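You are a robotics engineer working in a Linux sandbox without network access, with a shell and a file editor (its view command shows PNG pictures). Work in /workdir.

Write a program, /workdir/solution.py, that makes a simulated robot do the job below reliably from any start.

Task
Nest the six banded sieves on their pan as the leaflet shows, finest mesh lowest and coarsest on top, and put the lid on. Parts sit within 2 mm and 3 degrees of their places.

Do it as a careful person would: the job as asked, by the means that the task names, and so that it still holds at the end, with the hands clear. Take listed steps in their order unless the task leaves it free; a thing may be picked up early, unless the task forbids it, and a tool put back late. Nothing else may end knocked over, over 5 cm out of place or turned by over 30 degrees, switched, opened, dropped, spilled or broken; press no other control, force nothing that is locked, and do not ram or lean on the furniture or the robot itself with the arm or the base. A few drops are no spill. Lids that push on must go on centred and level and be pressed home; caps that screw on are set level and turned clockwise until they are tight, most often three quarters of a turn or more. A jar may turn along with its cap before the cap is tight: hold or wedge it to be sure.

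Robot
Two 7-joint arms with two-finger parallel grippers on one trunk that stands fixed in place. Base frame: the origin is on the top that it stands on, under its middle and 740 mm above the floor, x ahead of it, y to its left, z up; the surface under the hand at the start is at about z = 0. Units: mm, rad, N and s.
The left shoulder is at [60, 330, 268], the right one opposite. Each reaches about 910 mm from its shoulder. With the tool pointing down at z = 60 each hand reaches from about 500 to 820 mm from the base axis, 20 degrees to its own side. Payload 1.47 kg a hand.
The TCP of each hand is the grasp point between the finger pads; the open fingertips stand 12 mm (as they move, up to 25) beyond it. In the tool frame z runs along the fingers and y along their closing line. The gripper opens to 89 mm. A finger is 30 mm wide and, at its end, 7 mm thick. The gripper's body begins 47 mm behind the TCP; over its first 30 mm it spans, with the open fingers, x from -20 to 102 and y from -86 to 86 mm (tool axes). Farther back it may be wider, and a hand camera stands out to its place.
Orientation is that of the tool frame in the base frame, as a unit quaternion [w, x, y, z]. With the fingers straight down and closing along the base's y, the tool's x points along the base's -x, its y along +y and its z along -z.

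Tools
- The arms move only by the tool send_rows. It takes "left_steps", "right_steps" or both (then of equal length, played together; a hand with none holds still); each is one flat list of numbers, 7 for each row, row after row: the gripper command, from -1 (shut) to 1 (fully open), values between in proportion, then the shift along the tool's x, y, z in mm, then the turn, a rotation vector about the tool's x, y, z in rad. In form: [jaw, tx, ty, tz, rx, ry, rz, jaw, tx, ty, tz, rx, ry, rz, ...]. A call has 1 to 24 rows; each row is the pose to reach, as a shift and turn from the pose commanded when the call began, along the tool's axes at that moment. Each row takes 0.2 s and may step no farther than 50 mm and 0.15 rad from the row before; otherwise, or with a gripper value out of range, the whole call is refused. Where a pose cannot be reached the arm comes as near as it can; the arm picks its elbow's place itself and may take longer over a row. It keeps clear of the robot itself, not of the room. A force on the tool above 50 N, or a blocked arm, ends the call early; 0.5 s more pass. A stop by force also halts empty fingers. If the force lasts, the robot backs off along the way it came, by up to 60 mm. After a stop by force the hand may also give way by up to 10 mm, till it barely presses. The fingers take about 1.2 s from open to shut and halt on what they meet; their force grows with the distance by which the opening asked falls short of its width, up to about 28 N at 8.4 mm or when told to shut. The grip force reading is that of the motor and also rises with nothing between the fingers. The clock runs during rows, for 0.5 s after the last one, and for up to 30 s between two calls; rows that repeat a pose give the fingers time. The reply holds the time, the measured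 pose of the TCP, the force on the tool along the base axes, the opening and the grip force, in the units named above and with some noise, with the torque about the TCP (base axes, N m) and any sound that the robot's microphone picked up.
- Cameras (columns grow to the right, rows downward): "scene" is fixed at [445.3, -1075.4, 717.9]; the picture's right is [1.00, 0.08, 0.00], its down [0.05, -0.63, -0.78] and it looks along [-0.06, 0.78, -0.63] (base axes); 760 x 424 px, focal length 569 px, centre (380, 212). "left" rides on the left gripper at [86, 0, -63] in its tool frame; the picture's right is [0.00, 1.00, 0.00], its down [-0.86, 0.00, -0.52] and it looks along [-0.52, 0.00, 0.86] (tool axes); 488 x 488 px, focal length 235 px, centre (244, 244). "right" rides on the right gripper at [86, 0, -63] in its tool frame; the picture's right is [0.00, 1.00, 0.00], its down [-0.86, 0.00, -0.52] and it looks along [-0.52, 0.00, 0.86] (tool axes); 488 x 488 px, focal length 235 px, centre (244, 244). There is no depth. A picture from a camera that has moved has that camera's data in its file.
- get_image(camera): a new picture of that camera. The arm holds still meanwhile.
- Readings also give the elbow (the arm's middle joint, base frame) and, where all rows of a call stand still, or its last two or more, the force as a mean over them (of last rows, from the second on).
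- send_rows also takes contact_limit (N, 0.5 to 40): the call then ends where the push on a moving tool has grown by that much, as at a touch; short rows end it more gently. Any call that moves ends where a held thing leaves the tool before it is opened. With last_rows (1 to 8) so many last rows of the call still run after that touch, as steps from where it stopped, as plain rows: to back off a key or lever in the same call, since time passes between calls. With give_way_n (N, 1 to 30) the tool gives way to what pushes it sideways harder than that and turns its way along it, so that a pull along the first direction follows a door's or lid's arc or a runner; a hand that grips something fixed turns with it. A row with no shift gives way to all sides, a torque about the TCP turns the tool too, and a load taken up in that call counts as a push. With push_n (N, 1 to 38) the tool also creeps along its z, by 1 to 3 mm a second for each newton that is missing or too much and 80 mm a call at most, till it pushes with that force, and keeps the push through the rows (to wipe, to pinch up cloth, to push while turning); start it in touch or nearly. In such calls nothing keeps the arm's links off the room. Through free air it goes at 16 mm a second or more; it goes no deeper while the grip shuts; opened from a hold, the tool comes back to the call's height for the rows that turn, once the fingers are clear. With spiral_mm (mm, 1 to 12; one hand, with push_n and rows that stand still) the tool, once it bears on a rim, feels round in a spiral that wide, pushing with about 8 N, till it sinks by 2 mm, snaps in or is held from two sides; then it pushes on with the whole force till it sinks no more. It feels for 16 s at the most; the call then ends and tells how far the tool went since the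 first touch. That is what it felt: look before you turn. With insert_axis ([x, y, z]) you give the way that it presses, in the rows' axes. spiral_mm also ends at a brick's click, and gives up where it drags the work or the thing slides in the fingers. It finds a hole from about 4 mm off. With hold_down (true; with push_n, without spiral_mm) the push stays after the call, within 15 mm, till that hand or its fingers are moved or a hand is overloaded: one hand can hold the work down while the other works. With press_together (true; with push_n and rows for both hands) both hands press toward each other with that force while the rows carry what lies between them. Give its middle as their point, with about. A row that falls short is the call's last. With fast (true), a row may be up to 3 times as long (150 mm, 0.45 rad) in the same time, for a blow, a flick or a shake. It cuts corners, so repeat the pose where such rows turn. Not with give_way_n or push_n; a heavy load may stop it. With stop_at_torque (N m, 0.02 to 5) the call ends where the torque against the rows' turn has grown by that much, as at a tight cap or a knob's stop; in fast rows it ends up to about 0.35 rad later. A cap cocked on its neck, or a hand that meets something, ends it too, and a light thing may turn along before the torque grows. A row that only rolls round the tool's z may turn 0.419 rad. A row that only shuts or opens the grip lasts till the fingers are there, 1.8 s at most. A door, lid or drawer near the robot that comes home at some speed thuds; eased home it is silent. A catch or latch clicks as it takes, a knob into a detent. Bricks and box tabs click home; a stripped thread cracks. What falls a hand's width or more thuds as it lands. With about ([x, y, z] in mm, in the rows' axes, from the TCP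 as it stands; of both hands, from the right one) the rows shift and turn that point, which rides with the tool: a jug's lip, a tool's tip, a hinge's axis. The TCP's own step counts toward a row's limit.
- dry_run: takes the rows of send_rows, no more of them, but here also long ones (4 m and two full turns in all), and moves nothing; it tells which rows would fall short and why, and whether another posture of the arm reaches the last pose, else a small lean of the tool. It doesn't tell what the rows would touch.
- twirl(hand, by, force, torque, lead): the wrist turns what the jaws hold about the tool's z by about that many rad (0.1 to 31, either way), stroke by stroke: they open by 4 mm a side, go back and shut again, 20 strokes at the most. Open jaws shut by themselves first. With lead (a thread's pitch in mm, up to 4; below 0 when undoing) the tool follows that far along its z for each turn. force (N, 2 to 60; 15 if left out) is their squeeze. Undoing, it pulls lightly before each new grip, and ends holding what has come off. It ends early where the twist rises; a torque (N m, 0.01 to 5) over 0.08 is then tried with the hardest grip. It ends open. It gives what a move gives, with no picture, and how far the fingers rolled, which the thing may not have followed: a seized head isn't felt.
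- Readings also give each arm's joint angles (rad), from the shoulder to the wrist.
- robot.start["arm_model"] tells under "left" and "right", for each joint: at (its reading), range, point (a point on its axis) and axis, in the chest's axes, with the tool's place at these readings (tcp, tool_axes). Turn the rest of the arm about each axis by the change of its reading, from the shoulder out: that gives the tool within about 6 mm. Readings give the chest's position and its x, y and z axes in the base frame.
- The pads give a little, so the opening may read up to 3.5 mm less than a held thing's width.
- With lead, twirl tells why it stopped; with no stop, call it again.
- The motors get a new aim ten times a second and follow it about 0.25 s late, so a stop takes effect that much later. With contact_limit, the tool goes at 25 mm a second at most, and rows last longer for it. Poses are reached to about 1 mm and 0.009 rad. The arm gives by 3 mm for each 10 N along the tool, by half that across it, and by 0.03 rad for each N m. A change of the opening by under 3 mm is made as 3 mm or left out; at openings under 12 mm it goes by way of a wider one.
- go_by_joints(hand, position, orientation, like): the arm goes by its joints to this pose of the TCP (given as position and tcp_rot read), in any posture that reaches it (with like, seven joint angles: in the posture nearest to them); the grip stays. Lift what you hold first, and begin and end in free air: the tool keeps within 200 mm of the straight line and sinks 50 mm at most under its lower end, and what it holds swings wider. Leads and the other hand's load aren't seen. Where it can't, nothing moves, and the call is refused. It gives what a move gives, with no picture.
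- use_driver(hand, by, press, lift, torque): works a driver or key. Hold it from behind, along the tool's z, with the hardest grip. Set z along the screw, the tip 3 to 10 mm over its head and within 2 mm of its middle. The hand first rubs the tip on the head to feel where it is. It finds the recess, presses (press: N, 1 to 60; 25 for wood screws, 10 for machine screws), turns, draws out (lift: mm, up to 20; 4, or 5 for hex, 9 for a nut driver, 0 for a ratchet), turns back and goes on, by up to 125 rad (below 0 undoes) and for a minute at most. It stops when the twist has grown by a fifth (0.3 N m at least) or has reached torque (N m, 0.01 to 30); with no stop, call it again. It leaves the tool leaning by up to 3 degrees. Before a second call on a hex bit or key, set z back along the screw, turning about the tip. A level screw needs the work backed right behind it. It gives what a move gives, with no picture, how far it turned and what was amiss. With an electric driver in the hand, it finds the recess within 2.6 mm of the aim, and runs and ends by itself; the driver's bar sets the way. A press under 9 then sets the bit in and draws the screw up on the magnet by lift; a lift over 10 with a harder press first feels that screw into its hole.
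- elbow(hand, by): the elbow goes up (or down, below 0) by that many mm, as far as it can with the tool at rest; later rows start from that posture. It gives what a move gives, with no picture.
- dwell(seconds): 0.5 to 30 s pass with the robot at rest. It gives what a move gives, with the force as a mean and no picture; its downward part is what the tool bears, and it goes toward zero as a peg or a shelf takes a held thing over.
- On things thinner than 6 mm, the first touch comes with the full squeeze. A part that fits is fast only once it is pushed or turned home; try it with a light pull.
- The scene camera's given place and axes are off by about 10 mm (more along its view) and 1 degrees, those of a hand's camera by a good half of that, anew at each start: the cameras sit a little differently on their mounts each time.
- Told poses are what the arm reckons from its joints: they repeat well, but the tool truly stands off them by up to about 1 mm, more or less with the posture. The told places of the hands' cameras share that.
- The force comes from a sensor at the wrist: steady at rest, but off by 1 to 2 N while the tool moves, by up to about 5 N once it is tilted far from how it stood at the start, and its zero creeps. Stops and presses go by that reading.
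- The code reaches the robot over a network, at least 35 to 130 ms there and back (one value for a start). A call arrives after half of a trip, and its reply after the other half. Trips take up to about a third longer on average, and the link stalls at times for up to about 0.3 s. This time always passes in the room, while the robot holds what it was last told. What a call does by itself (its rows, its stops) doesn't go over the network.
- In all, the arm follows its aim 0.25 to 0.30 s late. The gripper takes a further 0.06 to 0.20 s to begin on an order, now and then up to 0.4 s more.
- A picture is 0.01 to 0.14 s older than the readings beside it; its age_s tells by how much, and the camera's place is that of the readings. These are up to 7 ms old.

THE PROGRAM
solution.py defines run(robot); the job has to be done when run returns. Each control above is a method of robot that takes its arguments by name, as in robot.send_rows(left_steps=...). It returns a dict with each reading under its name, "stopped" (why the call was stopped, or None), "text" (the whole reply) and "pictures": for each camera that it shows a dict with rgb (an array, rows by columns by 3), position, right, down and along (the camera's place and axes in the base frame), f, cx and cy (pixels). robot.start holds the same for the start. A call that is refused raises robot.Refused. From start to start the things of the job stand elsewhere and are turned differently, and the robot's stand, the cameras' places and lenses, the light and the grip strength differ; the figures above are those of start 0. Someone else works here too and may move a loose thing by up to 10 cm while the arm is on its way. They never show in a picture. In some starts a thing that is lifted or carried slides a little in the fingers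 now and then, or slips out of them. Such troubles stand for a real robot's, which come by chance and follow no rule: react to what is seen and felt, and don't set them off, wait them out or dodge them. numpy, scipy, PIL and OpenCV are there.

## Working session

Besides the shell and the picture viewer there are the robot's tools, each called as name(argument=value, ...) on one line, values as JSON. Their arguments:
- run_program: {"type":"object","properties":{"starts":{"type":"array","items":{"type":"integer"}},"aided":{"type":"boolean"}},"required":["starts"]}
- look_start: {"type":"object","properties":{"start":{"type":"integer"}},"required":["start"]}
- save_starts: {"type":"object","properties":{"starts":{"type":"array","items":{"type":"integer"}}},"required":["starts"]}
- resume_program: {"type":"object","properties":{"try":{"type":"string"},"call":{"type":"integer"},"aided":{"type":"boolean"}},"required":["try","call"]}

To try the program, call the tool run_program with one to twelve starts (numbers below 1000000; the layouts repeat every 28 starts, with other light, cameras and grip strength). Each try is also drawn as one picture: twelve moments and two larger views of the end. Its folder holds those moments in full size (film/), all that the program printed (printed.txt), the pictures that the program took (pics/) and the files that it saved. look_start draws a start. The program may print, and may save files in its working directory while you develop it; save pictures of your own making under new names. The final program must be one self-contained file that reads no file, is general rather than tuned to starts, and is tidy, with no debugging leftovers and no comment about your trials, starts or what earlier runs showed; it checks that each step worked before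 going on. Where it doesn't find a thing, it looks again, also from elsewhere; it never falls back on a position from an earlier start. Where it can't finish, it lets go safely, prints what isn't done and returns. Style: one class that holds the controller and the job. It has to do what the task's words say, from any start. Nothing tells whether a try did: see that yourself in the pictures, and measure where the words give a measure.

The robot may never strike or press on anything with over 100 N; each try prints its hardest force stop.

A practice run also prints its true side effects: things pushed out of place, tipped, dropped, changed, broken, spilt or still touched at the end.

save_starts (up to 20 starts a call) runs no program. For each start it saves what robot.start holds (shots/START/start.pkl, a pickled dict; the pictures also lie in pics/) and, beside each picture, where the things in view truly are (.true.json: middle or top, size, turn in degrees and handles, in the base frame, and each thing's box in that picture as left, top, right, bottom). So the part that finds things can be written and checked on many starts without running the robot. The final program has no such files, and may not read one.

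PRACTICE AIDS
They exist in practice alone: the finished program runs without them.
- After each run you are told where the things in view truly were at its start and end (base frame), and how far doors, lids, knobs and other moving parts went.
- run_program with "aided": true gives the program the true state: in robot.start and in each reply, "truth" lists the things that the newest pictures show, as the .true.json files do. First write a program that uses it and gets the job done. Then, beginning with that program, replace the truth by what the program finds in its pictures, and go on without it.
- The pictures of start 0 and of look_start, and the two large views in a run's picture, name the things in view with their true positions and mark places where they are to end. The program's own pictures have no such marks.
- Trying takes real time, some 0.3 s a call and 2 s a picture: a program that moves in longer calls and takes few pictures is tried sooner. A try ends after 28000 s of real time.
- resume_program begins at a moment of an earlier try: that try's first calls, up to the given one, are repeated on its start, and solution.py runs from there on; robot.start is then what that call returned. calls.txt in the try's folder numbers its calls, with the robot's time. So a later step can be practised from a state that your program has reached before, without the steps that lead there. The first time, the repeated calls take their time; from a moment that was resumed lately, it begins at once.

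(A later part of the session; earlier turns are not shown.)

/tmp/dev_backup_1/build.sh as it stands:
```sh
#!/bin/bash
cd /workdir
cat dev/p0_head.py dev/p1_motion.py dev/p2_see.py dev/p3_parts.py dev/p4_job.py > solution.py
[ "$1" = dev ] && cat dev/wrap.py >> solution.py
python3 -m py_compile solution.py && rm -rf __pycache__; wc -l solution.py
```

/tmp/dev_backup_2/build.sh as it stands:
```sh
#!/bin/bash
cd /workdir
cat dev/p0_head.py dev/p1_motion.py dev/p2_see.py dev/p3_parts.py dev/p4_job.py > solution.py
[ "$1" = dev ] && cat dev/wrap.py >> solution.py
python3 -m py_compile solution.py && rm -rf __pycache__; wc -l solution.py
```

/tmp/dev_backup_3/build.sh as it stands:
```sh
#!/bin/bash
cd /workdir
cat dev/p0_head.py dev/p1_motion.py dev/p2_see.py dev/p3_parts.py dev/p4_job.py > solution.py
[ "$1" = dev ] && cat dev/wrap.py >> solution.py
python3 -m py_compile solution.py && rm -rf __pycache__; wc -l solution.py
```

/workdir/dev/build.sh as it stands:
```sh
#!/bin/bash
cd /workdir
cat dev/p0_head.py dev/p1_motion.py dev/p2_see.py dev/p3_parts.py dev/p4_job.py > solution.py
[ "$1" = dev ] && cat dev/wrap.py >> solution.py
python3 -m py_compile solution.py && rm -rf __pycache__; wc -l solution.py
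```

```bash
cd /workdir; cat dev/p4_job.py; cat dev/wrap.py
```

```text
    # ------------------------------------------------------------------ looking for things

    def study_room(self):
        """Find the leaflet and the wall, which the arms have to keep clear of."""
        views = [self.prepare(camera, picture) for camera, picture in self.robot.start["pictures"].items()]
        for attempt in range(4):
            matches = [(view.camera, self.find_leaflet(view)) for view in views]
            matches = sorted((match for match in matches if match[1]), key=lambda match: -match[1].score)
            if matches and matches[0][1].score > 0.55 - 0.03 * attempt:
                best = matches[0][1]
                close_up = [leaflet for camera, leaflet in matches if camera in HANDS and leaflet.score > 0.45
                            and np.linalg.norm(leaflet.origin - best.origin) < 70]
                self.leaflet = (close_up + [best])[0]
                self.wall = self.find_wall(views)
                for view in views:
                    if view.camera in HANDS:
                        self.take_stock(view)
                return
            for hand in HANDS:
                position, axes = self.pose(hand)
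                back = self.unit((self.shoulder[hand] - position) * [1, 1, 0])
                self.move(hand, position + 25 * back + 25 * UP, axes)
            views = [self.look(camera) for camera in HANDS + ("scene",)]
        raise self.Retry("the leaflet is nowhere to be seen")

    def take_stock(self, view):
        """Note the parts that a picture shows in places where they weren't known to be."""
        for part in self.sightings(view):
            known = self.parts.get(part.name)
            if part.name in self.stacked[:-1] or (self.held is not None and part.name == self.held.name):
                continue
            if known is None or np.linalg.norm(known.centre - part.centre) > 25:
                for other in list(self.parts.values()):
                    if other.name not in self.stacked[1:] and self.part_distance(other, part.centre) < 0:
                        self.forget(other.name)
                self.note(part)
        for name in self.fallen.intersection(self.missing()):
            part = self.lying_askew(view, name)
            if part is not None:
                self.note(part)

    def note(self, part):
        """Take this as a part's place; what is stacked under it stands on the same axis."""
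        self.parts[part.name] = part
        if part.centre[2] < HEIGHT[part.name] + 4:
            self.table_spots.append(part.centre * [1, 1, 0])
        if part.name == self.stacked[-1]:
            for name in self.stacked[:-1]:
                self.parts[name] = Record(name=name, centre=np.r_[part.centre[:2], self.rim_height(name)], normal=UP)

    def forget(self, name):
        """A part isn't where it was thought to be; the search for it begins there."""
        if name in self.parts:
            self.search_around(self.parts[name].centre)
        for name in self.stacked if name in self.stacked else [name]:
            self.parts.pop(name, None)

    def missing(self):
        return [name for name in ORDER if name not in self.parts and (self.held is None or name != self.held.name)]

    def search_around(self, place):
        self.interest = np.exp(-np.linalg.norm(SEARCH_GRID - place[:2], axis=1) / 250)

    def search(self):
        """Look at the table from above, from one place after another, till every part is found."""
        if self.fallen.intersection(self.missing()):
            self.take_stock(self.look(self.working))
        top = self.stacked[-1]
        level = HEIGHT["red"] if top in self.parts else self.rim_height(top)
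        spots = np.c_[SEARCH_GRID, np.full(len(SEARCH_GRID), level)]
        interest = self.interest
        interest *= self.room_distance(spots) > 20
        height = max(level + 170, 300) + self.random.uniform(0, 50)
        lookouts = []
        for hand in HANDS if self.held is None else [self.held.hand]:
            postures = self.high_postures(hand, *np.transpose(list(product(
                np.arange(self.random.uniform(-1.6, -1.35), 2.6, 0.25), (300, 420, 540), [height], range(-2, 3)))))
            rest = self.rest_posture(self.other(hand))
            postures = postures[self.clearance(hand, postures, FULL_OPENING, self.load_of(hand), other_q=rest) > 25]
            origins, axes = self.links(hand, postures)
            for q, origin, axes in zip(postures, origins[:, 6], axes[:, 6]):
                x, y, z = ((spots - origin) @ axes - CAMERA).T
                slant = np.hypot(x, y) / z
                shown = (slant > 0.6) & (slant < 1.2) & (x < 0) & (np.abs(y) < 0.7 * z - 0.4 * x - 30)
                lookouts.append(Record(hand=hand, q=q, shown=shown & ((x > -0.65 * z) | (np.abs(y) > 0.55 * z))))
        for _ in range(14):
            if not self.missing() or not lookouts:
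                break
            gains = [interest[lookout.shown].sum() * (1.0 if lookout.hand == self.working else 0.6) for lookout in lookouts]
            lookout = lookouts.pop(int(np.argmax(gains)))
            hand = lookout.hand
            way = self.route(hand, self.joints(hand), lookout.q, FULL_OPENING, self.load_of(hand),
                             self.rest_posture(self.other(hand)), effort=1)
            if way:
                self.make_way_for(hand)
                self.travel(hand, lookout.q, way)
                view = self.look(hand)
                self.take_stock(view)
                interest[lookout.shown] *= np.where(self.in_sight(view, spots[lookout.shown]), 0.1, 0.6)
        if self.missing():
            raise self.Retry("not found: " + ", ".join(self.missing()))

    def measure(self, view, part, *spreads):
        """Where a part that is thought to be about here truly is, or None if it doesn't show there."""
        covers = self.covers_of(view, part.centre)
        for spread in spreads:
            fit = self.fit_rim(view, part, spread, covers)
            if fit is not None and fit.found > 0.6 and (
                    part.name in self.stacked[1:] or self.recognise(view, fit, covers) in (part.name, None)):
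                return fit
        return None

    def landmarks(self):
        """The parts that stand level at a known height, with nothing on them."""
        return [part for part in self.parts.values() if part.name == self.stacked[-1]
                or (part.name not in self.stacked and abs(part.centre[2] - HEIGHT[part.name]) < 1.5)]

    def calibrate(self, hand):
        """Find how a hand's camera truly sits, from pictures of standing parts taken all round."""
        here = self.pose(hand)[0]
        nearest = sorted(self.landmarks(), key=lambda part: np.linalg.norm(part.centre - here))
        rounds = []
        for aside, height, part in product((0, 80, -80), (85, 135, 195), nearest):
            x, y, _ = part.centre - self.shoulder[hand]
            postures = self.high_postures(hand, np.arctan2(y, x) * self.mirror[hand], np.hypot(x, y) + aside,
                                          part.centre[2] + height + np.array([100, 100, 0, 0, 0]), [1, -1, -2, 0, 2])
            rounds.append(postures[self.clearance(hand, postures, FULL_OPENING) > 25])
        views = []
        for q in max(rounds, key=len):
            self.travel(hand, q)
            self.call("dwell", seconds=0.5)
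            views.append(self.look(hand))
        if len(views) < 3:
            raise self.Retry(f"no room to calibrate the {hand} camera")
        self.fit_mount(hand, views)

    def fit_mount(self, hand, views):
        """Fit the camera's shift and turn, and the landmarks' places, so that all pictures agree."""
        standing = self.landmarks()
        for spread in ((8, 8, 0.005), (3, 3, 0.002)):
            marks = []  # a view, the number of a part, and where that part is seen in the camera's axes
            for view, (number, part) in product(map(self.mounted, views), enumerate(standing)):
                ray = part.centre - view.position
                fit = np.hypot(*ray[:2]) < -1.2 * ray[2] and self.measure(view, part, spread)
                if fit and fit.seen > 0.7:
                    marks.append((view, number, (fit.centre - view.position) @ view.axes))

            def misfits(values):
                rows = [values[:6] / np.repeat([8, 0.015], 3),
                        (values[6:] - np.ravel([part.centre[:2] for part in standing])) / 30]
                for view, number, seen in marks:
                    view = self.mounted(view, values[:6])
                    centre = np.r_[values[6 + 2 * number:8 + 2 * number], standing[number].centre[2]]
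                    miss, sight = (centre - view.position) @ view.axes - seen, self.unit(seen)
                    rows.append((miss - 0.8 * (miss @ sight) * sight) / (0.0015 * np.linalg.norm(seen)))
                return np.concatenate(rows)

            start = np.r_[self.mount[hand], np.ravel([part.centre[:2] for part in standing])]
            values = least_squares(misfits, start, loss="soft_l1", x_scale="jac").x
            agreed = np.linalg.norm(misfits(values)[len(values):].reshape(-1, 3), axis=1) < 3
            self.debug = values, misfits(values)[len(values):].reshape(-1, 3), [standing[m[1]].name for m in marks]
            if agreed.sum() < 4:
                self.take_stock(views[0])
                raise self.Retry(f"the {hand} camera's pictures don't agree")
            self.mount[hand] = values[:6]
            for number in {number for _, number, _ in marks}:
                standing[number].centre = np.r_[values[6 + 2 * number:8 + 2 * number], standing[number].centre[2]]
        self.calibrated.add(hand)

    # ------------------------------------------------------------------ taking and placing

    def held_place(self):
        """Where the held part is in the base frame."""
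        position, axes = self.pose(self.held.hand)
        return Record(name=self.held.name, centre=position + axes @ self.held.centre, normal=axes @ self.held.normal)

    def seat_for(self, name):
        """Where a part is when it sits on top of the stack."""
        centre = self.parts[self.stacked[-1]].centre + (HEIGHT[name] - SKIRT) * UP
        return Record(name=name, centre=centre, normal=UP)

    def sits(self, part, slack):
        """Whether a part is in its seat on the stack, and at most `slack` too high."""
        miss = part.centre - self.seat_for(part.name).centre
        return np.hypot(*miss[:2]) < 5 and -3 < miss[2] < slack and np.hypot(*part.normal[:2]) < 0.04

    def bring(self, grip, place, lift, **manner):
        """Move a hand so that a part in this grip would be `lift` above a place, and square to it."""
        axes = self.pose(grip.hand)[1]
        axes = self.tipping(axes @ grip.normal, place.normal) @ axes
        return self.move(grip.hand, place.centre + lift * place.normal - axes @ grip.centre, axes, **manner)

    def look_at(self, hand, name):
        """Measure a part anew with a hand's camera; it may have been moved."""
        view = self.look(hand)
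        tilt = 0.003 if name == "lid" else 0.02  # the outline of the lid tells little of its tilt
        part = self.measure(view, self.parts[name], (4, 2, tilt), (15, 4, tilt), (12, 12, 0.2))
        if part is None:
            self.forget(name)
            self.take_stock(view)
            raise self.Retry(f"the {name} part isn't where it was")
        self.note(part)
        return part

    def pick(self, plan):
        """Go to a part, grip it and lift it."""
        hand, name = plan.grip.hand, plan.grip.name
        self.set_opening(hand, self.opening_for(name))
        self.travel(hand, plan.pick.q[HOVER], plan.reach)
        self.look_at(hand, name)
        self.grasp(plan.grip)
        self.move(hand, self.pose(hand)[0] + plan.lift * self.held_place().normal, step=15)

    def grasp(self, grip):
        """Come down on a part from just above it, and close the fingers."""
        hand, name = grip.hand, grip.name
        self.bring(grip, self.parts[name], 34)
        part = self.look_at(hand, name)
        if self.bring(grip, part, 0, step=4, contact_limit=5):
            raise self.Retry(f"the fingers met something on their way to the {name} part")
        self.set_opening(hand, 0.0)
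        if not self.grip_holds(hand, name) or self.state[hand + "_opening"] > self.opening_for(name) - 13:
            raise self.Retry(f"the fingers missed the {name} part")
        position, axes = self.pose(hand)
        self.held = Record(hand=hand, name=name, centre=(part.centre - position) @ axes,
                           normal=part.normal @ axes, grip=grip, tries=0)
        del self.parts[name]

    def check_grip(self, view):
        """Measure how the held part lies in the fingers; it may have slid."""
        position, axes = self.pose(self.held.hand)
        best = Record(found=0.5)
        for spread in ((2, 2, 0.003 if self.held.name == "lid" else 0.03), (6, 6, 0.15), (10, 10, 0.3)):
            fit = self.fit_rim(view, self.held_place(), spread)
            if fit is not None and fit.found > best.found + 0.05:
                best = fit
        if best.found == 0.5:
            raise self.Retry(f"the {self.held.name} part doesn't show in the fingers")
        self.held.centre, self.held.normal = (best.centre - position) @ axes, best.normal @ axes

    def put_on_stack(self, way, known=None):
        """Line the held part up over the stack and seat it; if it stays a little high, seat it again."""
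        hand, name, grip, below = self.held.hand, self.held.name, self.held.grip, self.stacked[-1]
        self.travel(hand, way.q[ABOVE_SEAT], known)
        self.call("dwell", seconds=0.5)
        for lift in (32, 19):
            view = self.look(hand)
            self.check_grip(view)
            top = self.measure(view, self.parts[below], (3, 0.3, 0.003), (15, 0.3, 0.003))
            if top is None:
                self.forget(below)
                raise self.Retry("the stack isn't where it was")
            self.note(top)
            self.bring(self.held, self.seat_for(name), lift, step=8)
        self.lower_into(self.seat_for(name), SKIRT + 3)
        for _ in range(2):
            if self.sits(self.parts[name], SLACK if name == "lid" else SLACK / 2) or not self.sits(self.parts[name], 4):
                break
            self.grasp(grip)
            self.lower_into(self.seat_for(name), 5)

    def lower_into(self, seat, lift):
        """Ease the held part into a seat from this height, and let go at the turn at which it sinks deepest."""
        self.bring(self.held, seat, lift, step=4)
        self.bring(self.held, seat, -3, step=2, contact_limit=3)
        if self.press(seat) > SKIRT / 2:
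            raise self.Retry(f"the {self.held.name} part caught on the rim under it")
        turns = FACET * (np.arange(4) - 1.5) / 4
        heights = [self.press(seat, turn) for turn in np.diff(turns, prepend=0)]
        best = np.angle(-np.exp(2j * np.pi * turns / FACET) @ heights) * FACET / (2 * np.pi)
        self.press(seat, best - turns[-1])
        self.let_go()

    def press(self, seat, turn=None):
        """Press the held part down lightly, and tell how far over its seat it stays.

        With a `turn`, it is first lifted a little, centred and turned by that much.
        """
        hand, axis = self.held.hand, self.held.normal
        if turn is not None:
            aside = np.clip(0.5 * (seat.centre - self.held_place().centre), -0.4, 0.4)
            shift = np.r_[aside[:2], 6] @ self.pose(hand)[1]
            rows = [np.r_[shift, share * turn * axis] for share in (0, 0, 1 / 3, 2 / 3, 1, 1)]
            self.play(hand, rows, about=self.held.centre.tolist())
        self.play(hand, np.zeros((7, 6)), push_n=4)
        return self.held_place().centre[2] - seat.centre[2]

    def free_places(self, name):
        """Places for a part on the bare table, among those where parts have stood; near the stack first."""
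        spots = np.unique(np.round(np.array(self.table_spots) / 20), axis=0) * 20
        spots = self.random.dirichlet(np.full(len(spots), 1 / len(spots)), 1000) @ spots
        spots = np.unique(np.round(spots / 40), axis=0) * 40 + HEIGHT[name] * UP
        gaps = [np.hypot(*(spots - part.centre)[:, :2].T) - 2 * RADIUS for part in self.parts.values()]
        spots = spots[np.min(gaps + [self.room_distance(spots) - RADIUS], axis=0) > 30]
        stack = self.parts["pan"].centre if "pan" in self.parts else np.mean(self.table_spots, axis=0)
        return [Record(name=name, centre=spot, normal=UP)
                for spot in spots[np.argsort(np.linalg.norm(spots - stack, axis=1))][:16]]

    def put_on_table(self, places, known=None):
        """Set the held part down at the first of these places that it can be brought to."""
        hand = self.held.hand
        for place in places:
            for way in self.ways_onto(self.held, place)[:2]:
                path = self.route(hand, self.joints(hand), way.q[ABOVE_SEAT], 5.0, self.held, known=known)
                if path:
                    self.travel(hand, path[-1], path)
                    self.bring(self.held, place, -8, step=3, contact_limit=4)
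                    if self.held_place().centre[2] > place.centre[2] + 15:
                        raise self.Retry(f"the place for the {self.held.name} part is taken")
                    return self.let_go()
        raise self.Retry(f"no place to set the {self.held.name} part down")

    def let_go(self):
        """Open the fingers from a part that has been set down, and draw them out."""
        part, hand, self.held = self.held_place(), self.held.hand, None
        self.parts[part.name] = part
        self.set_opening(hand, self.opening_for(part.name))
        self.rise(hand, HOVER, step=15)
        self.look_at(hand, part.name)

    # ------------------------------------------------------------------ the job

    def fetch(self, part, seat):
        """Bring a part onto the stack, or else to a place from which it can be brought there."""
        plan, stop = self.plan_transfer(part, seat), None
        if plan is None and self.margin <= 0:
            for stop in self.free_places(part.name):
                plan = self.plan_transfer(stop, seat) and self.plan_transfer(part, stop)
                if plan:
                    break
        if plan is None:
            self.margin = max(self.margin - 2, -6)
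            self.forget(part.name)
            raise self.Retry(f"no way to bring the {part.name} part to the stack")
        self.make_way_for(plan.grip.hand)
        if plan.grip.hand not in self.calibrated:
            return self.calibrate(plan.grip.hand)
        self.pick(plan)
        if stop is None:
            self.put_on_stack(plan.put, plan.carry)
        else:
            self.put_on_table([stop], plan.carry)

    def step(self):
        """Do what comes next."""
        if self.leaflet is None:
            self.study_room()
        if self.missing():
            self.search()
        name = ORDER[len(self.stacked)]
        seat = self.seat_for(name)
        if self.held is not None:
            self.held.tries += 1
            ways = self.held.tries % 3 and self.ways_onto(self.held, seat)  # now and then, grip it anew
            if ways:
                self.put_on_stack(ways[0])
            else:
                self.put_on_table(self.free_places(name))
        elif self.sits(self.parts[name], SLACK):
            self.stacked.append(name)
            self.margin = 2.0
        else:
            self.fetch(self.parts[name], seat)

    def back_off(self):
        """After a trouble: open empty fingers, and take the hand up from whatever it is at."""
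        hand = self.working
        if hand is not None:
            if self.held is None:
                self.set_opening(hand, max(self.opening[hand], 24.0))
            if self.clearance(hand, self.joints(hand), self.opening[hand], self.held)[0] < 15:
                self.move(hand, self.pose(hand)[0] + 45 * UP, step=10, contact_limit=15)

    def withdraw(self):
        """Set down what is still held, and take the hands out of the way."""
        if self.held is not None:
            self.attempt(lambda: self.put_on_table(self.free_places(self.held.name)))
        if self.held is not None:
            hand, drop = self.held.hand, self.held_place().centre[2] - HEIGHT[self.held.name] + 8
            self.move(hand, self.pose(hand)[0] - drop * UP, step=3, contact_limit=4)
            self.let_go()
        if self.working is not None:
            self.travel(self.working, self.rest_posture(self.working))

    def attempt(self, action):
        """Run a step; after a trouble, get clear so that the next one can begin. Tell if it worked."""
        try:
            action()
            return True
        except (self.Retry, ArithmeticError, ValueError) as trouble:
            print(f"Trouble: {trouble}.")
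            if action != self.back_off:
                self.attempt(self.back_off)
            return False

    def do_job(self):
        steps = Counter()
        while len(self.stacked) < len(ORDER) and steps[len(self.stacked)] < PATIENCE:
            steps[len(self.stacked)] += 1
            self.attempt(self.step)
        any(self.attempt(self.withdraw) for _ in range(3))
        if len(self.stacked) == len(ORDER):
            print("Done: the six sieves are nested on their pan, with the lid on.")
        else:
            print("Not done. Not seated on the stack: " + ", ".join(ORDER[len(self.stacked):]) + ".")


def run(robot):
    SieveStacker(robot).do_job()


import pickle, time, traceback
np.set_printoptions(precision=2, suppress=True, linewidth=200)
def short(n): return n.split('-')[0] if 'banded' in n else n.split()[-1]
class Dev(SieveStacker):
    n = 0
    log = []
    truth = {}
    def tr(self, reply):
        for t in reply.get('truth', []) or []:
            self.truth[short(t['name'])] = t
    def call(self, control, **a):
        try:
            return super().call(control, **a)
        finally:
            self.n += 1
            s = self.state; h = a.get('hand') or ('left' if 'left_steps' in a else 'right' if 'right_steps' in a else self.working or 'right')
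            extra = ' JERR %.2f' % np.abs(np.array(a['like']) - self.joints(h)).max() if 'like' in a else ''
            print(' #%d t%.1f %s %s p%s q%s F%s o%.1f J%s%s %s' % (self.n, s['time_s'], control[:4], h[0], s[h + '_position'], s[h + '_tcp_rot'], s[h + '_contact_force'], s[h + '_opening'], self.joints(h), extra, (s.get('stopped') or '')[:60]), s.get('sound') or s.get('sounds') or '')
    def look(self, camera):
        reply = self.robot.get_image(camera=camera); self.n += 1; self.tr(reply)
        print(' #%d look %s' % (self.n, camera))
        self.log.append(dict(n=self.n, camera=camera, state={k: v for k, v in self.state.items() if k not in ('pictures', 'arm_model')}, truth=reply.get('truth'),
                             parts={k: (p.centre, p.normal) for k, p in self.parts.items()}, held=self.held and dict(vars(self.held)), stacked=list(self.stacked),
                             mount={h: m.copy() for h, m in self.mount.items()}, leaflet=self.leaflet, wall=self.wall, why=[f.name for f in traceback.extract_stack()[-3:-1]]))
        return self.prepare(camera, reply['pictures'][camera])
    def say(self, tag, part):
        t = self.truth.get(part.name)
        mid = part.centre - part.normal * (HEIGHT[part.name] / 2 if part.name != 'lid' else -5.5)
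        print('    %s %s c%s tilt%s seen %.2f found %.2f' % (tag, part.name, part.centre, np.degrees(part.normal[:2]), getattr(part, 'seen', 0), getattr(part, 'found', 0)), ('TRUE %s tilt %s err %s' % (t['centre'], t['tilt'], mid - t['centre'])) if t else '')
    def note(self, part):
        self.say('note', part); super().note(part)
    def check_grip(self, view):
        super().check_grip(view); self.say('held', self.held_place()); print('      in tool', self.held.centre, np.degrees(self.held.normal[:2]))
    def fit_mount(self, hand, views):
        try: super().fit_mount(hand, views)
        finally: print('    mount', hand, self.mount[hand][:3], np.degrees(self.mount[hand][3:]), list(zip(self.debug[2], np.linalg.norm(self.debug[1], axis=1).round(1).tolist())))
    def plan_transfer(self, part, seat):
        t = time.process_time(); p = super().plan_transfer(part, seat)
        print('PLAN', part.name, p and (p.grip.hand, p.grip.centre, round(p.pick.cost, 1), round(p.put.cost, 1), p.lift), '%.1fs' % (time.process_time() - t)); return p
    def study_room(self):
        super().study_room(); print('ROOM', self.leaflet, self.wall)
    def let_go(self):
        self.say('release', self.held_place()); super().let_go()
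    def press(self, seat, turn=None):
        z = super().press(seat, turn); print('    PRESSED', self.held.name, turn and round(np.degrees(turn), 1), '%.2f' % z, (self.held_place().centre - seat.centre)[:2]); return z
    def lower_into(self, seat, lift):
        super().lower_into(seat, lift); part = self.parts[seat.name]; a, b = self.truth.get(self.stacked[-1]), self.truth.get(part.name)
        print('RESULT', part.name, lift, self.sits(part, .75), 'miss', part.centre - seat.centre, 'abs %.2f' % (part.centre[2] - self.rim_height(part.name)), 'tilt', np.degrees(part.normal[:2]), a and b and (b['centre'][2], (b['yaw'] - a['yaw'] + 11.25) % 22.5 - 11.25))
    def attempt(self, action):
        def loud():
            try: action()
            except (ArithmeticError, ValueError): traceback.print_exc(file=__import__('sys').stdout); raise
        return super().attempt(action if action == self.back_off else loud)
JOB = Dev
def run(robot):
    import contextlib
    job = JOB(robot); job.tr(robot.start)
    try:
        with open('log.txt', 'w') as f, contextlib.redirect_stdout(f): job.do_job()
    finally:
        pickle.dump(dict(log=job.log, start={k: v for k, v in robot.start.items() if k != 'pictures'}), open('log.pkl', 'wb'))
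        lines = open('log.txt').read().splitlines()
        print(' / '.join(l[:48].replace('Trouble: ', '') for l in lines if l.startswith(('Trouble', 'FORCED', 'Traceback')))[-420:], lines[-1][:60])
```

```bash
cd /workdir; dev/build.sh dev; cat dev/t_drift.py; cat dev/t_bias.py
```

```text
1284 solution.py
import pickle,glob,sys,numpy as np
O=['pan','red','blue','yellow','green','white','black','lid']
def short(n): return n.split('-')[0] if 'banded' in n else n.split()[-1]
for d in sorted(sum([glob.glob('runs/%s_*'%r) for r in sys.argv[1:]],[])):
    L=pickle.load(open(d+'/log.pkl','rb'))['log']
    T={}
    for e in L:
        for t in e['truth'] or []: T[short(t['name'])]=(np.array(t['centre']),e['n'],t.get('tilt'))
    p=T['pan']
    print(d, 'pan',p[0][:2],'@',p[1],'/',L[-1]['n'],' '.join('%s@%d'%((T[k][0][:2]-p[0][:2]).astype(int),T[k][1]) for k in O[1:]))
exec(open('dev/lib.py').read())
import re
from collections import defaultdict
D=defaultdict(list)
for d in sorted(sum([glob.glob('runs/%s_*'%r) for r in sys.argv[1:]],[])):
    L=pickle.load(open(d+'/log.pkl','rb'))['log']
    T={short(t['name']):np.array(t['centre']) for t in L[-1]['truth']}
    h=L[-1]['camera']; sh=np.array([60,330 if h=='left' else -330]); r=T['lid'][:2]-sh; r=r/np.linalg.norm(r); M=np.array([r,[-r[1],r[0]]])
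    for a,b in zip(ORDER,ORDER[1:]):
        if a in T and b in T: D['step '+b].append(M@(T[b]-T[a])[:2])
    if 'pan' in T: D['total'].append(M@(T['lid']-T['pan'])[:2])
    prev=''
    for line in open(d+'/log.txt'):
        m=re.match(r'\s+(note|held|release) (\w+) c\[(.*?)\].*err \[(.*?)\]',line)
        if m:
            c=np.array(m[3].split(),float); e=np.array(m[4].split(),float)
            if np.hypot(*(c-T['lid'])[:2])<8 and m[1]!='release' and np.hypot(*e[:2])<3:
                D[m[1]+(' lid' if m[2]=='lid' else ' sieve')+(' after' if prev=='release' else '')].append(M@e[:2])
            prev=m[1]
for k,v in D.items():
    v=np.array(v); print(k,len(v),v.mean(0),'+-',v.std(0)/np.sqrt(len(v)),'sd',v.std(0))
```

run_program(starts=[59,66,65,57,68,69,56,58,60,61,62,63], aided=true)

```text
start 59: the program ran to its end; ended at 439 s after 260 calls; force stops 0; side effects: none; picture: runs/013_start59/film.png
truly, at the start (base frame, mm): red-banded sieve middle [402.0, -50.0, 19.0], turned -28.0 degrees; blue-banded sieve middle [-140.0, 190.0, 19.0], turned -132.0 degrees; yellow-banded sieve middle [280.0, -204.0, 19.0], turned 86.0 degrees; green-banded sieve middle [148.0, 214.0, 19.0], turned 62.0 degrees; white-banded sieve middle [334.0, -384.0, 19.0], turned -89.0 degrees; black-banded sieve middle [277.0, 60.0, 19.0], turned 7.0 degrees; small sieve lid middle [560.0, -131.0, 17.0], turned -151.0 degrees; sieve stack leaflet middle [418.0, 204.0, 133.0], turned -44.0 degrees; small sieve pan middle [159.0, -53.0, 15.0], turned -45.0 degrees; moisture tin middle [792.0, -99.0, 19.0], turned -45.0 degrees
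truly, at the end (base frame, mm): red-banded sieve middle [159.0, -54.0, 41.0], turned 1.0 degrees; blue-banded sieve middle [159.0, -54.0, 71.0], turned -155.0 degrees; yellow-banded sieve middle [159.0, -54.0, 101.0], turned 113.0 degrees; green-banded sieve middle [159.0, -55.0, 131.0], turned 90.0 degrees; white-banded sieve middle [159.0, -55.0, 161.0], turned 0.0 degrees; black-banded sieve middle [159.0, -55.0, 191.0], turned 23.0 degrees; small sieve lid middle [160.0, -55.0, 219.0], turned -107.0 degrees; sieve stack leaflet middle [418.0, 204.0, 133.0], turned -44.0 degrees
 Done: the six sieves are nested on their pan, with the lid o

start 66: the program ran to its end; ended at 398 s after 261 calls; force stops 0; side effects: none; picture: runs/013_start66/film.png
truly, at the start (base frame, mm): red-banded sieve middle [436.0, -354.0, 19.0], turned 176.0 degrees; blue-banded sieve middle [290.0, 83.0, 19.0], turned 171.0 degrees; yellow-banded sieve middle [291.0, -409.0, 19.0], turned -83.0 degrees; green-banded sieve middle [434.0, -123.0, 19.0], turned -93.0 degrees; white-banded sieve middle [145.0, -574.0, 19.0], turned -179.0 degrees; black-banded sieve middle [275.0, -105.0, 19.0], turned -100.0 degrees; small sieve lid middle [552.0, -563.0, 17.0], turned 54.0 degrees; sieve stack leaflet middle [620.0, -250.0, 133.0], turned -89.0 degrees; sealed sample jar middle [710.0, 170.0, 57.0], turned -70.0 degrees; small sieve pan middle [275.0, -250.0, 15.0], turned -90.0 degrees; sealed sample jar middle [690.0, 280.0, 57.0], turned -90.0 degrees
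truly, at the end (base frame, mm): red-banded sieve middle [275.0, -250.0, 41.0], turned -90.0 degrees; blue-banded sieve middle [275.0, -250.0, 71.0], turned 137.0 degrees; yellow-banded sieve middle [275.0, -250.0, 101.0], turned -45.0 degrees; green-banded sieve middle [275.0, -250.0, 131.0], turned -89.0 degrees; black-banded sieve middle [275.0, -249.0, 191.0], turned -112.0 degrees
the red part isn't where it was. Done: the six sieves are nested on their pan, with the lid o

start 65: the program ran to its end; ended at 382 s after 252 calls; force stops 0; side effects: none; picture: runs/013_start65/film.png
truly, at the start (base frame, mm): red-banded sieve middle [340.0, -35.0, 19.0], turned 52.0 degrees; blue-banded sieve middle [32.0, 168.0, 19.0], turned -36.0 degrees; yellow-banded sieve middle [312.0, -223.0, 19.0], turned -45.0 degrees; green-banded sieve middle [170.0, 42.0, 19.0], turned 165.0 degrees; white-banded sieve middle [286.0, -402.0, 19.0], turned -141.0 degrees; black-banded sieve middle [53.0, -133.0, 19.0], turned -47.0 degrees; small sieve lid middle [463.0, -116.0, 17.0], turned -37.0 degrees; sieve stack leaflet middle [541.0, 111.0, 133.0], turned -44.0 degrees; small sieve pan middle [230.0, -124.0, 15.0], turned -45.0 degrees
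truly, at the end (base frame, mm): red-banded sieve middle [230.0, -125.0, 41.0], turned 70.0 degrees; blue-banded sieve middle [231.0, -125.0, 71.0], turned 2.0 degrees; yellow-banded sieve middle [231.0, -125.0, 101.0], turned -21.0 degrees; green-banded sieve middle [231.0, -125.0, 131.0], turned 137.0 degrees; white-banded sieve middle [231.0, -125.0, 161.0], turned -65.0 degrees; black-banded sieve middle [231.0, -125.0, 191.0], turned 139.0 degrees; small sieve lid middle [231.0, -125.0, 219.0], turned -28.0 degrees; sieve stack leaflet middle [541.0, 111.0, 133.0], turned -44.0 degrees
 Done: the six sieves are nested on their pan, with the lid o

start 57: the program ran to its end; ended at 392 s after 252 calls; force stops 0; side effects: none; picture: runs/013_start57/film.png
truly, at the start (base frame, mm): red-banded sieve middle [344.0, -417.0, 19.0], turned 69.0 degrees; blue-banded sieve middle [116.0, 133.0, 19.0], turned -174.0 degrees; yellow-banded sieve middle [375.0, -243.0, 19.0], turned 129.0 degrees; green-banded sieve middle [326.0, -37.0, 19.0], turned 96.0 degrees; white-banded sieve middle [172.0, -535.0, 19.0], turned -142.0 degrees; black-banded sieve middle [74.0, -175.0, 19.0], turned -168.0 degrees; small sieve lid middle [358.0, -666.0, 17.0], turned 141.0 degrees; sieve stack leaflet middle [589.0, -161.0, 133.0], turned -96.0 degrees; small sieve pan middle [225.0, -200.0, 15.0], turned -90.0 degrees
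truly, at the end (base frame, mm): red-banded sieve middle [225.0, -200.0, 41.0], turned 114.0 degrees; blue-banded sieve middle [225.0, -200.0, 71.0], turned 160.0 degrees; yellow-banded sieve middle [225.0, -200.0, 101.0], turned 115.0 degrees; green-banded sieve middle [225.0, -200.0, 131.0], turned 92.0 degrees; white-banded sieve middle [225.0, -200.0, 161.0], turned -67.0 degrees; black-banded sieve middle [225.0, -200.0, 191.0], turned 66.0 degrees; small sieve lid middle [226.0, -200.0, 219.0], turned -139.0 degrees
the red part isn't where it was. Done: the six sieves are nested on their pan, with the lid o

start 68: the program ran to its end; ended at 441 s after 262 calls; force stops 0; side effects: none; picture: runs/013_start68/film.png
truly, at the start (base frame, mm): red-banded sieve middle [434.0, -156.0, 19.0], turned -84.0 degrees; blue-banded sieve middle [337.0, 376.0, 19.0], turned 14.0 degrees; yellow-banded sieve middle [234.0, -95.0, 19.0], turned 84.0 degrees; green-banded sieve middle [439.0, 205.0, 19.0], turned -126.0 degrees; white-banded sieve middle [191.0, -237.0, 19.0], turned 104.0 degrees; black-banded sieve middle [423.0, 8.0, 19.0], turned 29.0 degrees; small sieve lid middle [397.0, -347.0, 17.0], turned -136.0 degrees; sieve stack leaflet middle [633.0, 97.0, 133.0], turned -90.0 degrees; small sieve pan middle [275.0, 50.0, 15.0], turned -90.0 degrees
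truly, at the end (base frame, mm): red-banded sieve middle [275.0, 48.0, 41.0], turned -44.0 degrees; green-banded sieve middle [275.0, 48.0, 131.0], turned -113.0 degrees; black-banded sieve middle [275.0, 47.0, 192.0], turned 69.0 degrees; small sieve lid middle [275.0, 48.0, 219.0], turned -70.0 degrees
 Done: the six sieves are nested on their pan, with the lid o

start 69: the program ran to its end; ended at 385 s after 245 calls; force stops 0; side effects: none; picture: runs/013_start69/film.png
truly, at the start (base frame, mm): red-banded sieve middle [421.0, -382.0, 19.0], turned -25.0 degrees; blue-banded sieve middle [127.0, 3.0, 19.0], turned 170.0 degrees; yellow-banded sieve middle [256.0, -404.0, 19.0], turned -76.0 degrees; green-banded sieve middle [338.0, -4.0, 19.0], turned -165.0 degrees; white-banded sieve middle [209.0, -552.0, 19.0], turned -108.0 degrees; black-banded sieve middle [409.0, -155.0, 19.0], turned 101.0 degrees; small sieve lid middle [534.0, -557.0, 17.0], turned -50.0 degrees; sieve stack leaflet middle [634.0, -150.0, 133.0], turned -95.0 degrees; small sieve pan middle [275.0, -250.0, 15.0], turned -90.0 degrees; sealed sample jar middle [710.0, 170.0, 57.0], turned -70.0 degrees
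truly, at the end (base frame, mm): red-banded sieve middle [275.0, -250.0, 41.0], turned 22.0 degrees; blue-banded sieve middle [275.0, -250.0, 71.0], turned 132.0 degrees; yellow-banded sieve middle [275.0, -250.0, 101.0], turned -27.0 degrees; green-banded sieve middle [275.0, -250.0, 131.0], turned 177.0 degrees; white-banded sieve middle [275.0, -250.0, 161.0], turned -4.0 degrees; black-banded sieve middle [275.0, -250.0, 191.0], turned 109.0 degrees; small sieve lid middle [276.0, -250.0, 219.0], turned 8.0 degrees
the yellow part isn't where it was. Done: the six sieves are nested on their pan, with the lid o

start 56: the program ran to its end; ended at 357 s after 235 calls; force stops 0; side effects: none; picture: runs/013_start56/film.png
truly, at the start (base frame, mm): red-banded sieve middle [496.0, -139.0, 19.0], turned -85.0 degrees; blue-banded sieve middle [112.0, 80.0, 19.0], turned 132.0 degrees; yellow-banded sieve middle [270.0, -344.0, 19.0], turned 49.0 degrees; green-banded sieve middle [392.0, -9.0, 19.0], turned 32.0 degrees; white-banded sieve middle [392.0, -559.0, 19.0], turned 40.0 degrees; black-banded sieve middle [166.0, -76.0, 19.0], turned -73.0 degrees; small sieve lid middle [678.0, -406.0, 17.0], turned 113.0 degrees; sieve stack leaflet middle [581.0, 65.0, 133.0], turned -43.0 degrees; small sieve pan middle [301.0, -194.0, 15.0], turned -45.0 degrees
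truly, at the end (base frame, mm): red-banded sieve middle [301.0, -195.0, 41.0], turned -69.0 degrees; blue-banded sieve middle [301.0, -195.0, 71.0], turned 88.0 degrees; yellow-banded sieve middle [301.0, -195.0, 101.0], turned 63.0 degrees; green-banded sieve middle [301.0, -195.0, 131.0], turned 17.0 degrees; white-banded sieve middle [301.0, -195.0, 161.0], turned 107.0 degrees; black-banded sieve middle [301.0, -195.0, 191.0], turned -119.0 degrees; small sieve lid middle [302.0, -195.0, 219.0], turned 159.0 degrees; sealed sample jar middle [311.0, 410.0, 57.0], turned -25.0 degrees; sealed sample jar middle [219.0, 474.0, 57.0], turned -45.0 degrees
 Done: the six sieves are nested on their pan, with the lid o

start 58: the program ran to its end; ended at 381 s after 253 calls; force stops 0; side effects: none; picture: runs/013_start58/film.png
truly, at the start (base frame, mm): red-banded sieve middle [496.0, -224.0, 19.0], turned 81.0 degrees; blue-banded sieve middle [116.0, -106.0, 19.0], turned -70.0 degrees; yellow-banded sieve middle [323.0, -375.0, 19.0], turned -142.0 degrees; green-banded sieve middle [327.0, -49.0, 19.0], turned -136.0 degrees; white-banded sieve middle [514.0, -523.0, 19.0], turned -121.0 degrees; black-banded sieve middle [207.0, 32.0, 19.0], turned 27.0 degrees; small sieve lid middle [731.0, -296.0, 17.0], turned 68.0 degrees; sieve stack leaflet middle [565.0, 50.0, 133.0], turned -49.0 degrees; small sieve pan middle [301.0, -194.0, 15.0], turned -45.0 degrees
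truly, at the end (base frame, mm): red-banded sieve middle [300.0, -196.0, 41.0], turned 89.0 degrees; blue-banded sieve middle [300.0, -196.0, 71.0], turned -115.0 degrees; yellow-banded sieve middle [300.0, -196.0, 101.0], turned -93.0 degrees; green-banded sieve middle [300.0, -196.0, 131.0], turned -161.0 degrees; white-banded sieve middle [300.0, -196.0, 161.0], turned -73.0 degrees; black-banded sieve middle [300.0, -196.0, 191.0], turned -5.0 degrees; small sieve lid middle [300.0, -196.0, 219.0], turned 115.0 degrees; sealed sample jar middle [311.0, 410.0, 57.0], turned -25.0 degrees
the lid part slipped out of the fingers / the lid part slipped out of the fingers Done: the six sieves are nested on their pan, with the lid o

start 60: the program ran to its end; ended at 394 s after 255 calls; force stops 0; side effects: none; picture: runs/013_start60/film.png
truly, at the start (base frame, mm): red-banded sieve middle [378.0, -380.0, 19.0], turned 45.0 degrees; blue-banded sieve middle [154.0, 114.0, 19.0], turned -59.0 degrees; yellow-banded sieve middle [211.0, -352.0, 19.0], turned 84.0 degrees; green-banded sieve middle [333.0, 162.0, 19.0], turned -99.0 degrees; white-banded sieve middle [194.0, -524.0, 19.0], turned 32.0 degrees; black-banded sieve middle [349.0, -29.0, 19.0], turned -53.0 degrees; small sieve lid middle [388.0, -666.0, 17.0], turned 87.0 degrees; sieve stack leaflet middle [576.0, -281.0, 133.0], turned -92.0 degrees; sealed sample jar middle [660.0, 220.0, 57.0], turned -70.0 degrees; small sieve pan middle [225.0, -200.0, 15.0], turned -90.0 degrees; sealed sample jar middle [640.0, 330.0, 57.0], turned -90.0 degrees
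truly, at the end (base frame, mm): red-banded sieve middle [226.0, -201.0, 41.0], turned 135.0 degrees; blue-banded sieve middle [226.0, -201.0, 71.0], turned -68.0 degrees; yellow-banded sieve middle [226.0, -201.0, 101.0], turned 90.0 degrees; green-banded sieve middle [226.0, -201.0, 131.0], turned -135.0 degrees; white-banded sieve middle [226.0, -201.0, 161.0], turned 136.0 degrees; black-banded sieve middle [226.0, -200.0, 191.0], turned -44.0 degrees; small sieve lid middle [227.0, -200.0, 219.0], turned 156.0 degrees
the lid part slipped out of the fingers Done: the six sieves are nested on their pan, with the lid o

start 61: the program ran to its end; ended at 366 s after 239 calls; force stops 0; side effects: none; picture: runs/013_start61/film.png
truly, at the start (base frame, mm): red-banded sieve middle [428.0, -296.0, 19.0], turned 101.0 degrees; blue-banded sieve middle [405.0, -28.0, 19.0], turned -173.0 degrees; yellow-banded sieve middle [290.0, -180.0, 19.0], turned -91.0 degrees; green-banded sieve middle [370.0, 163.0, 19.0], turned -148.0 degrees; white-banded sieve middle [235.0, -361.0, 19.0], turned -91.0 degrees; black-banded sieve middle [214.0, 116.0, 19.0], turned -113.0 degrees; small sieve lid middle [376.0, -449.0, 17.0], turned -118.0 degrees; sieve stack leaflet middle [614.0, 12.0, 133.0], turned -92.0 degrees; small sieve pan middle [275.0, -50.0, 15.0], turned -90.0 degrees
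truly, at the end (base frame, mm): red-banded sieve middle [274.0, -50.0, 41.0], turned 157.0 degrees; blue-banded sieve middle [274.0, -50.0, 71.0], turned -158.0 degrees; yellow-banded sieve middle [274.0, -50.0, 101.0], turned -70.0 degrees; green-banded sieve middle [274.0, -49.0, 132.0], turned -140.0 degrees
 Done: the six sieves are nested on their pan, with the lid o

start 62: the program ran to its end; ended at 385 s after 241 calls; force stops 0; side effects: none; picture: runs/013_start62/film.png
truly, at the start (base frame, mm): red-banded sieve middle [419.0, -244.0, 19.0], turned -27.0 degrees; blue-banded sieve middle [383.0, 172.0, 19.0], turned -178.0 degrees; yellow-banded sieve middle [117.0, -161.0, 19.0], turned -168.0 degrees; green-banded sieve middle [161.0, 49.0, 19.0], turned 142.0 degrees; white-banded sieve middle [192.0, -447.0, 19.0], turned -41.0 degrees; black-banded sieve middle [404.0, 34.0, 19.0], turned 99.0 degrees; small sieve lid middle [415.0, -505.0, 17.0], turned 123.0 degrees; sieve stack leaflet middle [634.0, -119.0, 133.0], turned -83.0 degrees; small sieve pan middle [275.0, -150.0, 15.0], turned -90.0 degrees
truly, at the end (base frame, mm): red-banded sieve middle [274.0, -151.0, 41.0], turned 1.0 degrees; blue-banded sieve middle [274.0, -151.0, 71.0], turned -178.0 degrees; yellow-banded sieve middle [274.0, -151.0, 101.0], turned 93.0 degrees; green-banded sieve middle [274.0, -151.0, 131.0], turned 114.0 degrees; white-banded sieve middle [274.0, -151.0, 161.0], turned -19.0 degrees; black-banded sieve middle [274.0, -151.0, 191.0], turned 94.0 degrees; small sieve lid middle [274.0, -151.0, 219.0], turned -172.0 degrees
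 Done: the six sieves are nested on their pan, with the lid o

start 63: the program ran to its end; ended at 387 s after 247 calls; force stops 0; side effects: none; picture: runs/013_start63/film.png
truly, at the start (base frame, mm): red-banded sieve middle [240.0, -418.0, 19.0], turned -129.0 degrees; blue-banded sieve middle [322.0, 113.0, 19.0], turned -165.0 degrees; yellow-banded sieve middle [426.0, -182.0, 19.0], turned 116.0 degrees; green-banded sieve middle [537.0, 6.0, 19.0], turned -79.0 degrees; white-banded sieve middle [151.0, -622.0, 19.0], turned 71.0 degrees; black-banded sieve middle [210.0, -79.0, 19.0], turned 132.0 degrees; small sieve lid middle [383.0, -683.0, 17.0], turned 63.0 degrees; sealed sample jar middle [710.0, 170.0, 57.0], turned -70.0 degrees; sieve stack leaflet middle [640.0, -315.0, 133.0], turned -93.0 degrees; small sieve pan middle [275.0, -250.0, 15.0], turned -90.0 degrees; sealed sample jar middle [690.0, 280.0, 57.0], turned -90.0 degrees
truly, at the end (base frame, mm): red-banded sieve middle [275.0, -249.0, 41.0], turned -89.0 degrees; blue-banded sieve middle [275.0, -249.0, 71.0], turned 157.0 degrees; yellow-banded sieve middle [275.0, -249.0, 101.0], turned 134.0 degrees; green-banded sieve middle [275.0, -249.0, 131.0], turned -90.0 degrees; white-banded sieve middle [274.0, -249.0, 161.0], turned 158.0 degrees; black-banded sieve middle [275.0, -249.0, 191.0], turned 90.0 degrees; small sieve lid middle [275.0, -249.0, 219.0], turned 139.0 degrees
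the fingers missed the yellow part. Done: the six sieves are nested on their pan, with the lid o
```

```bash
cd /workdir; python3 dev/t_drift.py 013; python3 dev/t_bias.py 013; grep -h RESULT runs/013_*/log.txt | awk '{print $2,$3,$4}' | sort | uniq -c; grep -c Traceback runs/013_*/log.txt
```

```text
runs/013_start56 pan [ 301. -195.] @ 233 / 233 [0 0]@233 [0 0]@233 [0 0]@233 [0 0]@233 [0 0]@233 [0 0]@233 [1 0]@233
runs/013_start57 pan [ 225. -200.] @ 250 / 250 [0 0]@250 [0 0]@250 [0 0]@250 [0 0]@250 [0 0]@250 [0 0]@250 [1 0]@250
runs/013_start58 pan [ 300. -196.] @ 251 / 251 [0 0]@251 [0 0]@251 [0 0]@251 [0 0]@251 [0 0]@251 [0 0]@251 [0 0]@251
runs/013_start59 pan [159. -55.] @ 257 / 257 [0 1]@257 [0 1]@257 [0 1]@257 [0 0]@257 [0 0]@257 [0 0]@257 [1 0]@257
runs/013_start60 pan [ 226. -201.] @ 253 / 253 [0 0]@253 [0 0]@253 [0 0]@253 [0 0]@253 [0 0]@253 [0 1]@253 [1 1]@253
runs/013_start61 pan [274. -50.] @ 236 / 236 [0 0]@236 [0 0]@236 [0 0]@236 [0 1]@236 [0 1]@236 [0 0]@236 [0 1]@236
runs/013_start62 pan [ 274. -151.] @ 239 / 239 [0 0]@239 [0 0]@239 [0 0]@239 [0 0]@239 [0 0]@239 [0 0]@239 [0 0]@239
runs/013_start63 pan [ 275. -249.] @ 245 / 245 [0 0]@245 [0 0]@245 [0 0]@245 [0 0]@245 [-1  0]@245 [0 0]@245 [0 0]@245
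runs/013_start65 pan [ 230. -125.] @ 250 / 250 [0 0]@250 [1 0]@250 [1 0]@250 [1 0]@250 [1 0]@250 [1 0]@250 [1 0]@250
runs/013_start66 pan [ 275. -250.] @ 259 / 259 [0 0]@259 [0 0]@259 [0 0]@259 [0 0]@259 [0 0]@259 [0 1]@259 [0 1]@259
runs/013_start68 pan [275.  48.] @ 259 / 259 [0 0]@259 [0 0]@259 [0 0]@259 [0 0]@259 [0 0]@259 [ 0 -1]@259 [0 0]@259
runs/013_start69 pan [ 275. -250.] @ 243 / 243 [0 0]@243 [0 0]@243 [0 0]@243 [0 0]@243 [0 0]@243 [0 0]@243 [1 0]@243
step red 12 [0.08 0.03] +- [0.07 0.03] sd [0.26 0.09]
step blue 12 [ 0.05 -0.06] +- [0.05 0.06] sd [0.18 0.21]
step yellow 12 [0. 0.] +- [0. 0.] sd [0. 0.]
step green 12 [-0.01  0.02] +- [0.1  0.06] sd [0.36 0.2 ]
step white 12 [-0.08  0.03] +- [0.07 0.03] sd [0.26 0.1 ]
step black 12 [0.02 0.02] +- [0.14 0.12] sd [0.48 0.43]
step lid 12 [ 0.45 -0.16] +- [0.12 0.13] sd [0.4  0.44]
total 12 [ 0.51 -0.12] +- [0.13 0.15] sd [0.45 0.53]
held sieve 143 [-0.07 -0.06] +- [0.05 0.04] sd [0.63 0.52]
note sieve 172 [ 0.06 -0.11] +- [0.05 0.04] sd [0.72 0.54]
note sieve after 72 [ 0.01 -0.04] +- [0.08 0.06] sd [0.65 0.47]
held lid 24 [0.02 0.08] +- [0.11 0.07] sd [0.54 0.36]
note lid after 12 [-0.08 -0.01] +- [0.14 0.15] sd [0.48 0.53]
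     12 black 11.0 True
     12 blue 11.0 True
     12 green 11.0 True
      5 lid 11.0 False
      7 lid 11.0 True
     12 red 11.0 True
     12 white 11.0 True
     12 yellow 11.0 True
runs/013_start56/log.txt:0
runs/013_start57/log.txt:0
runs/013_start58/log.txt:0
runs/013_start59/log.txt:0
runs/013_start60/log.txt:0
runs/013_start61/log.txt:0
runs/013_start62/log.txt:0
runs/013_start63/log.txt:0
runs/013_start65/log.txt:0
runs/013_start66/log.txt:0
runs/013_start68/log.txt:0
runs/013_start69/log.txt:0
```

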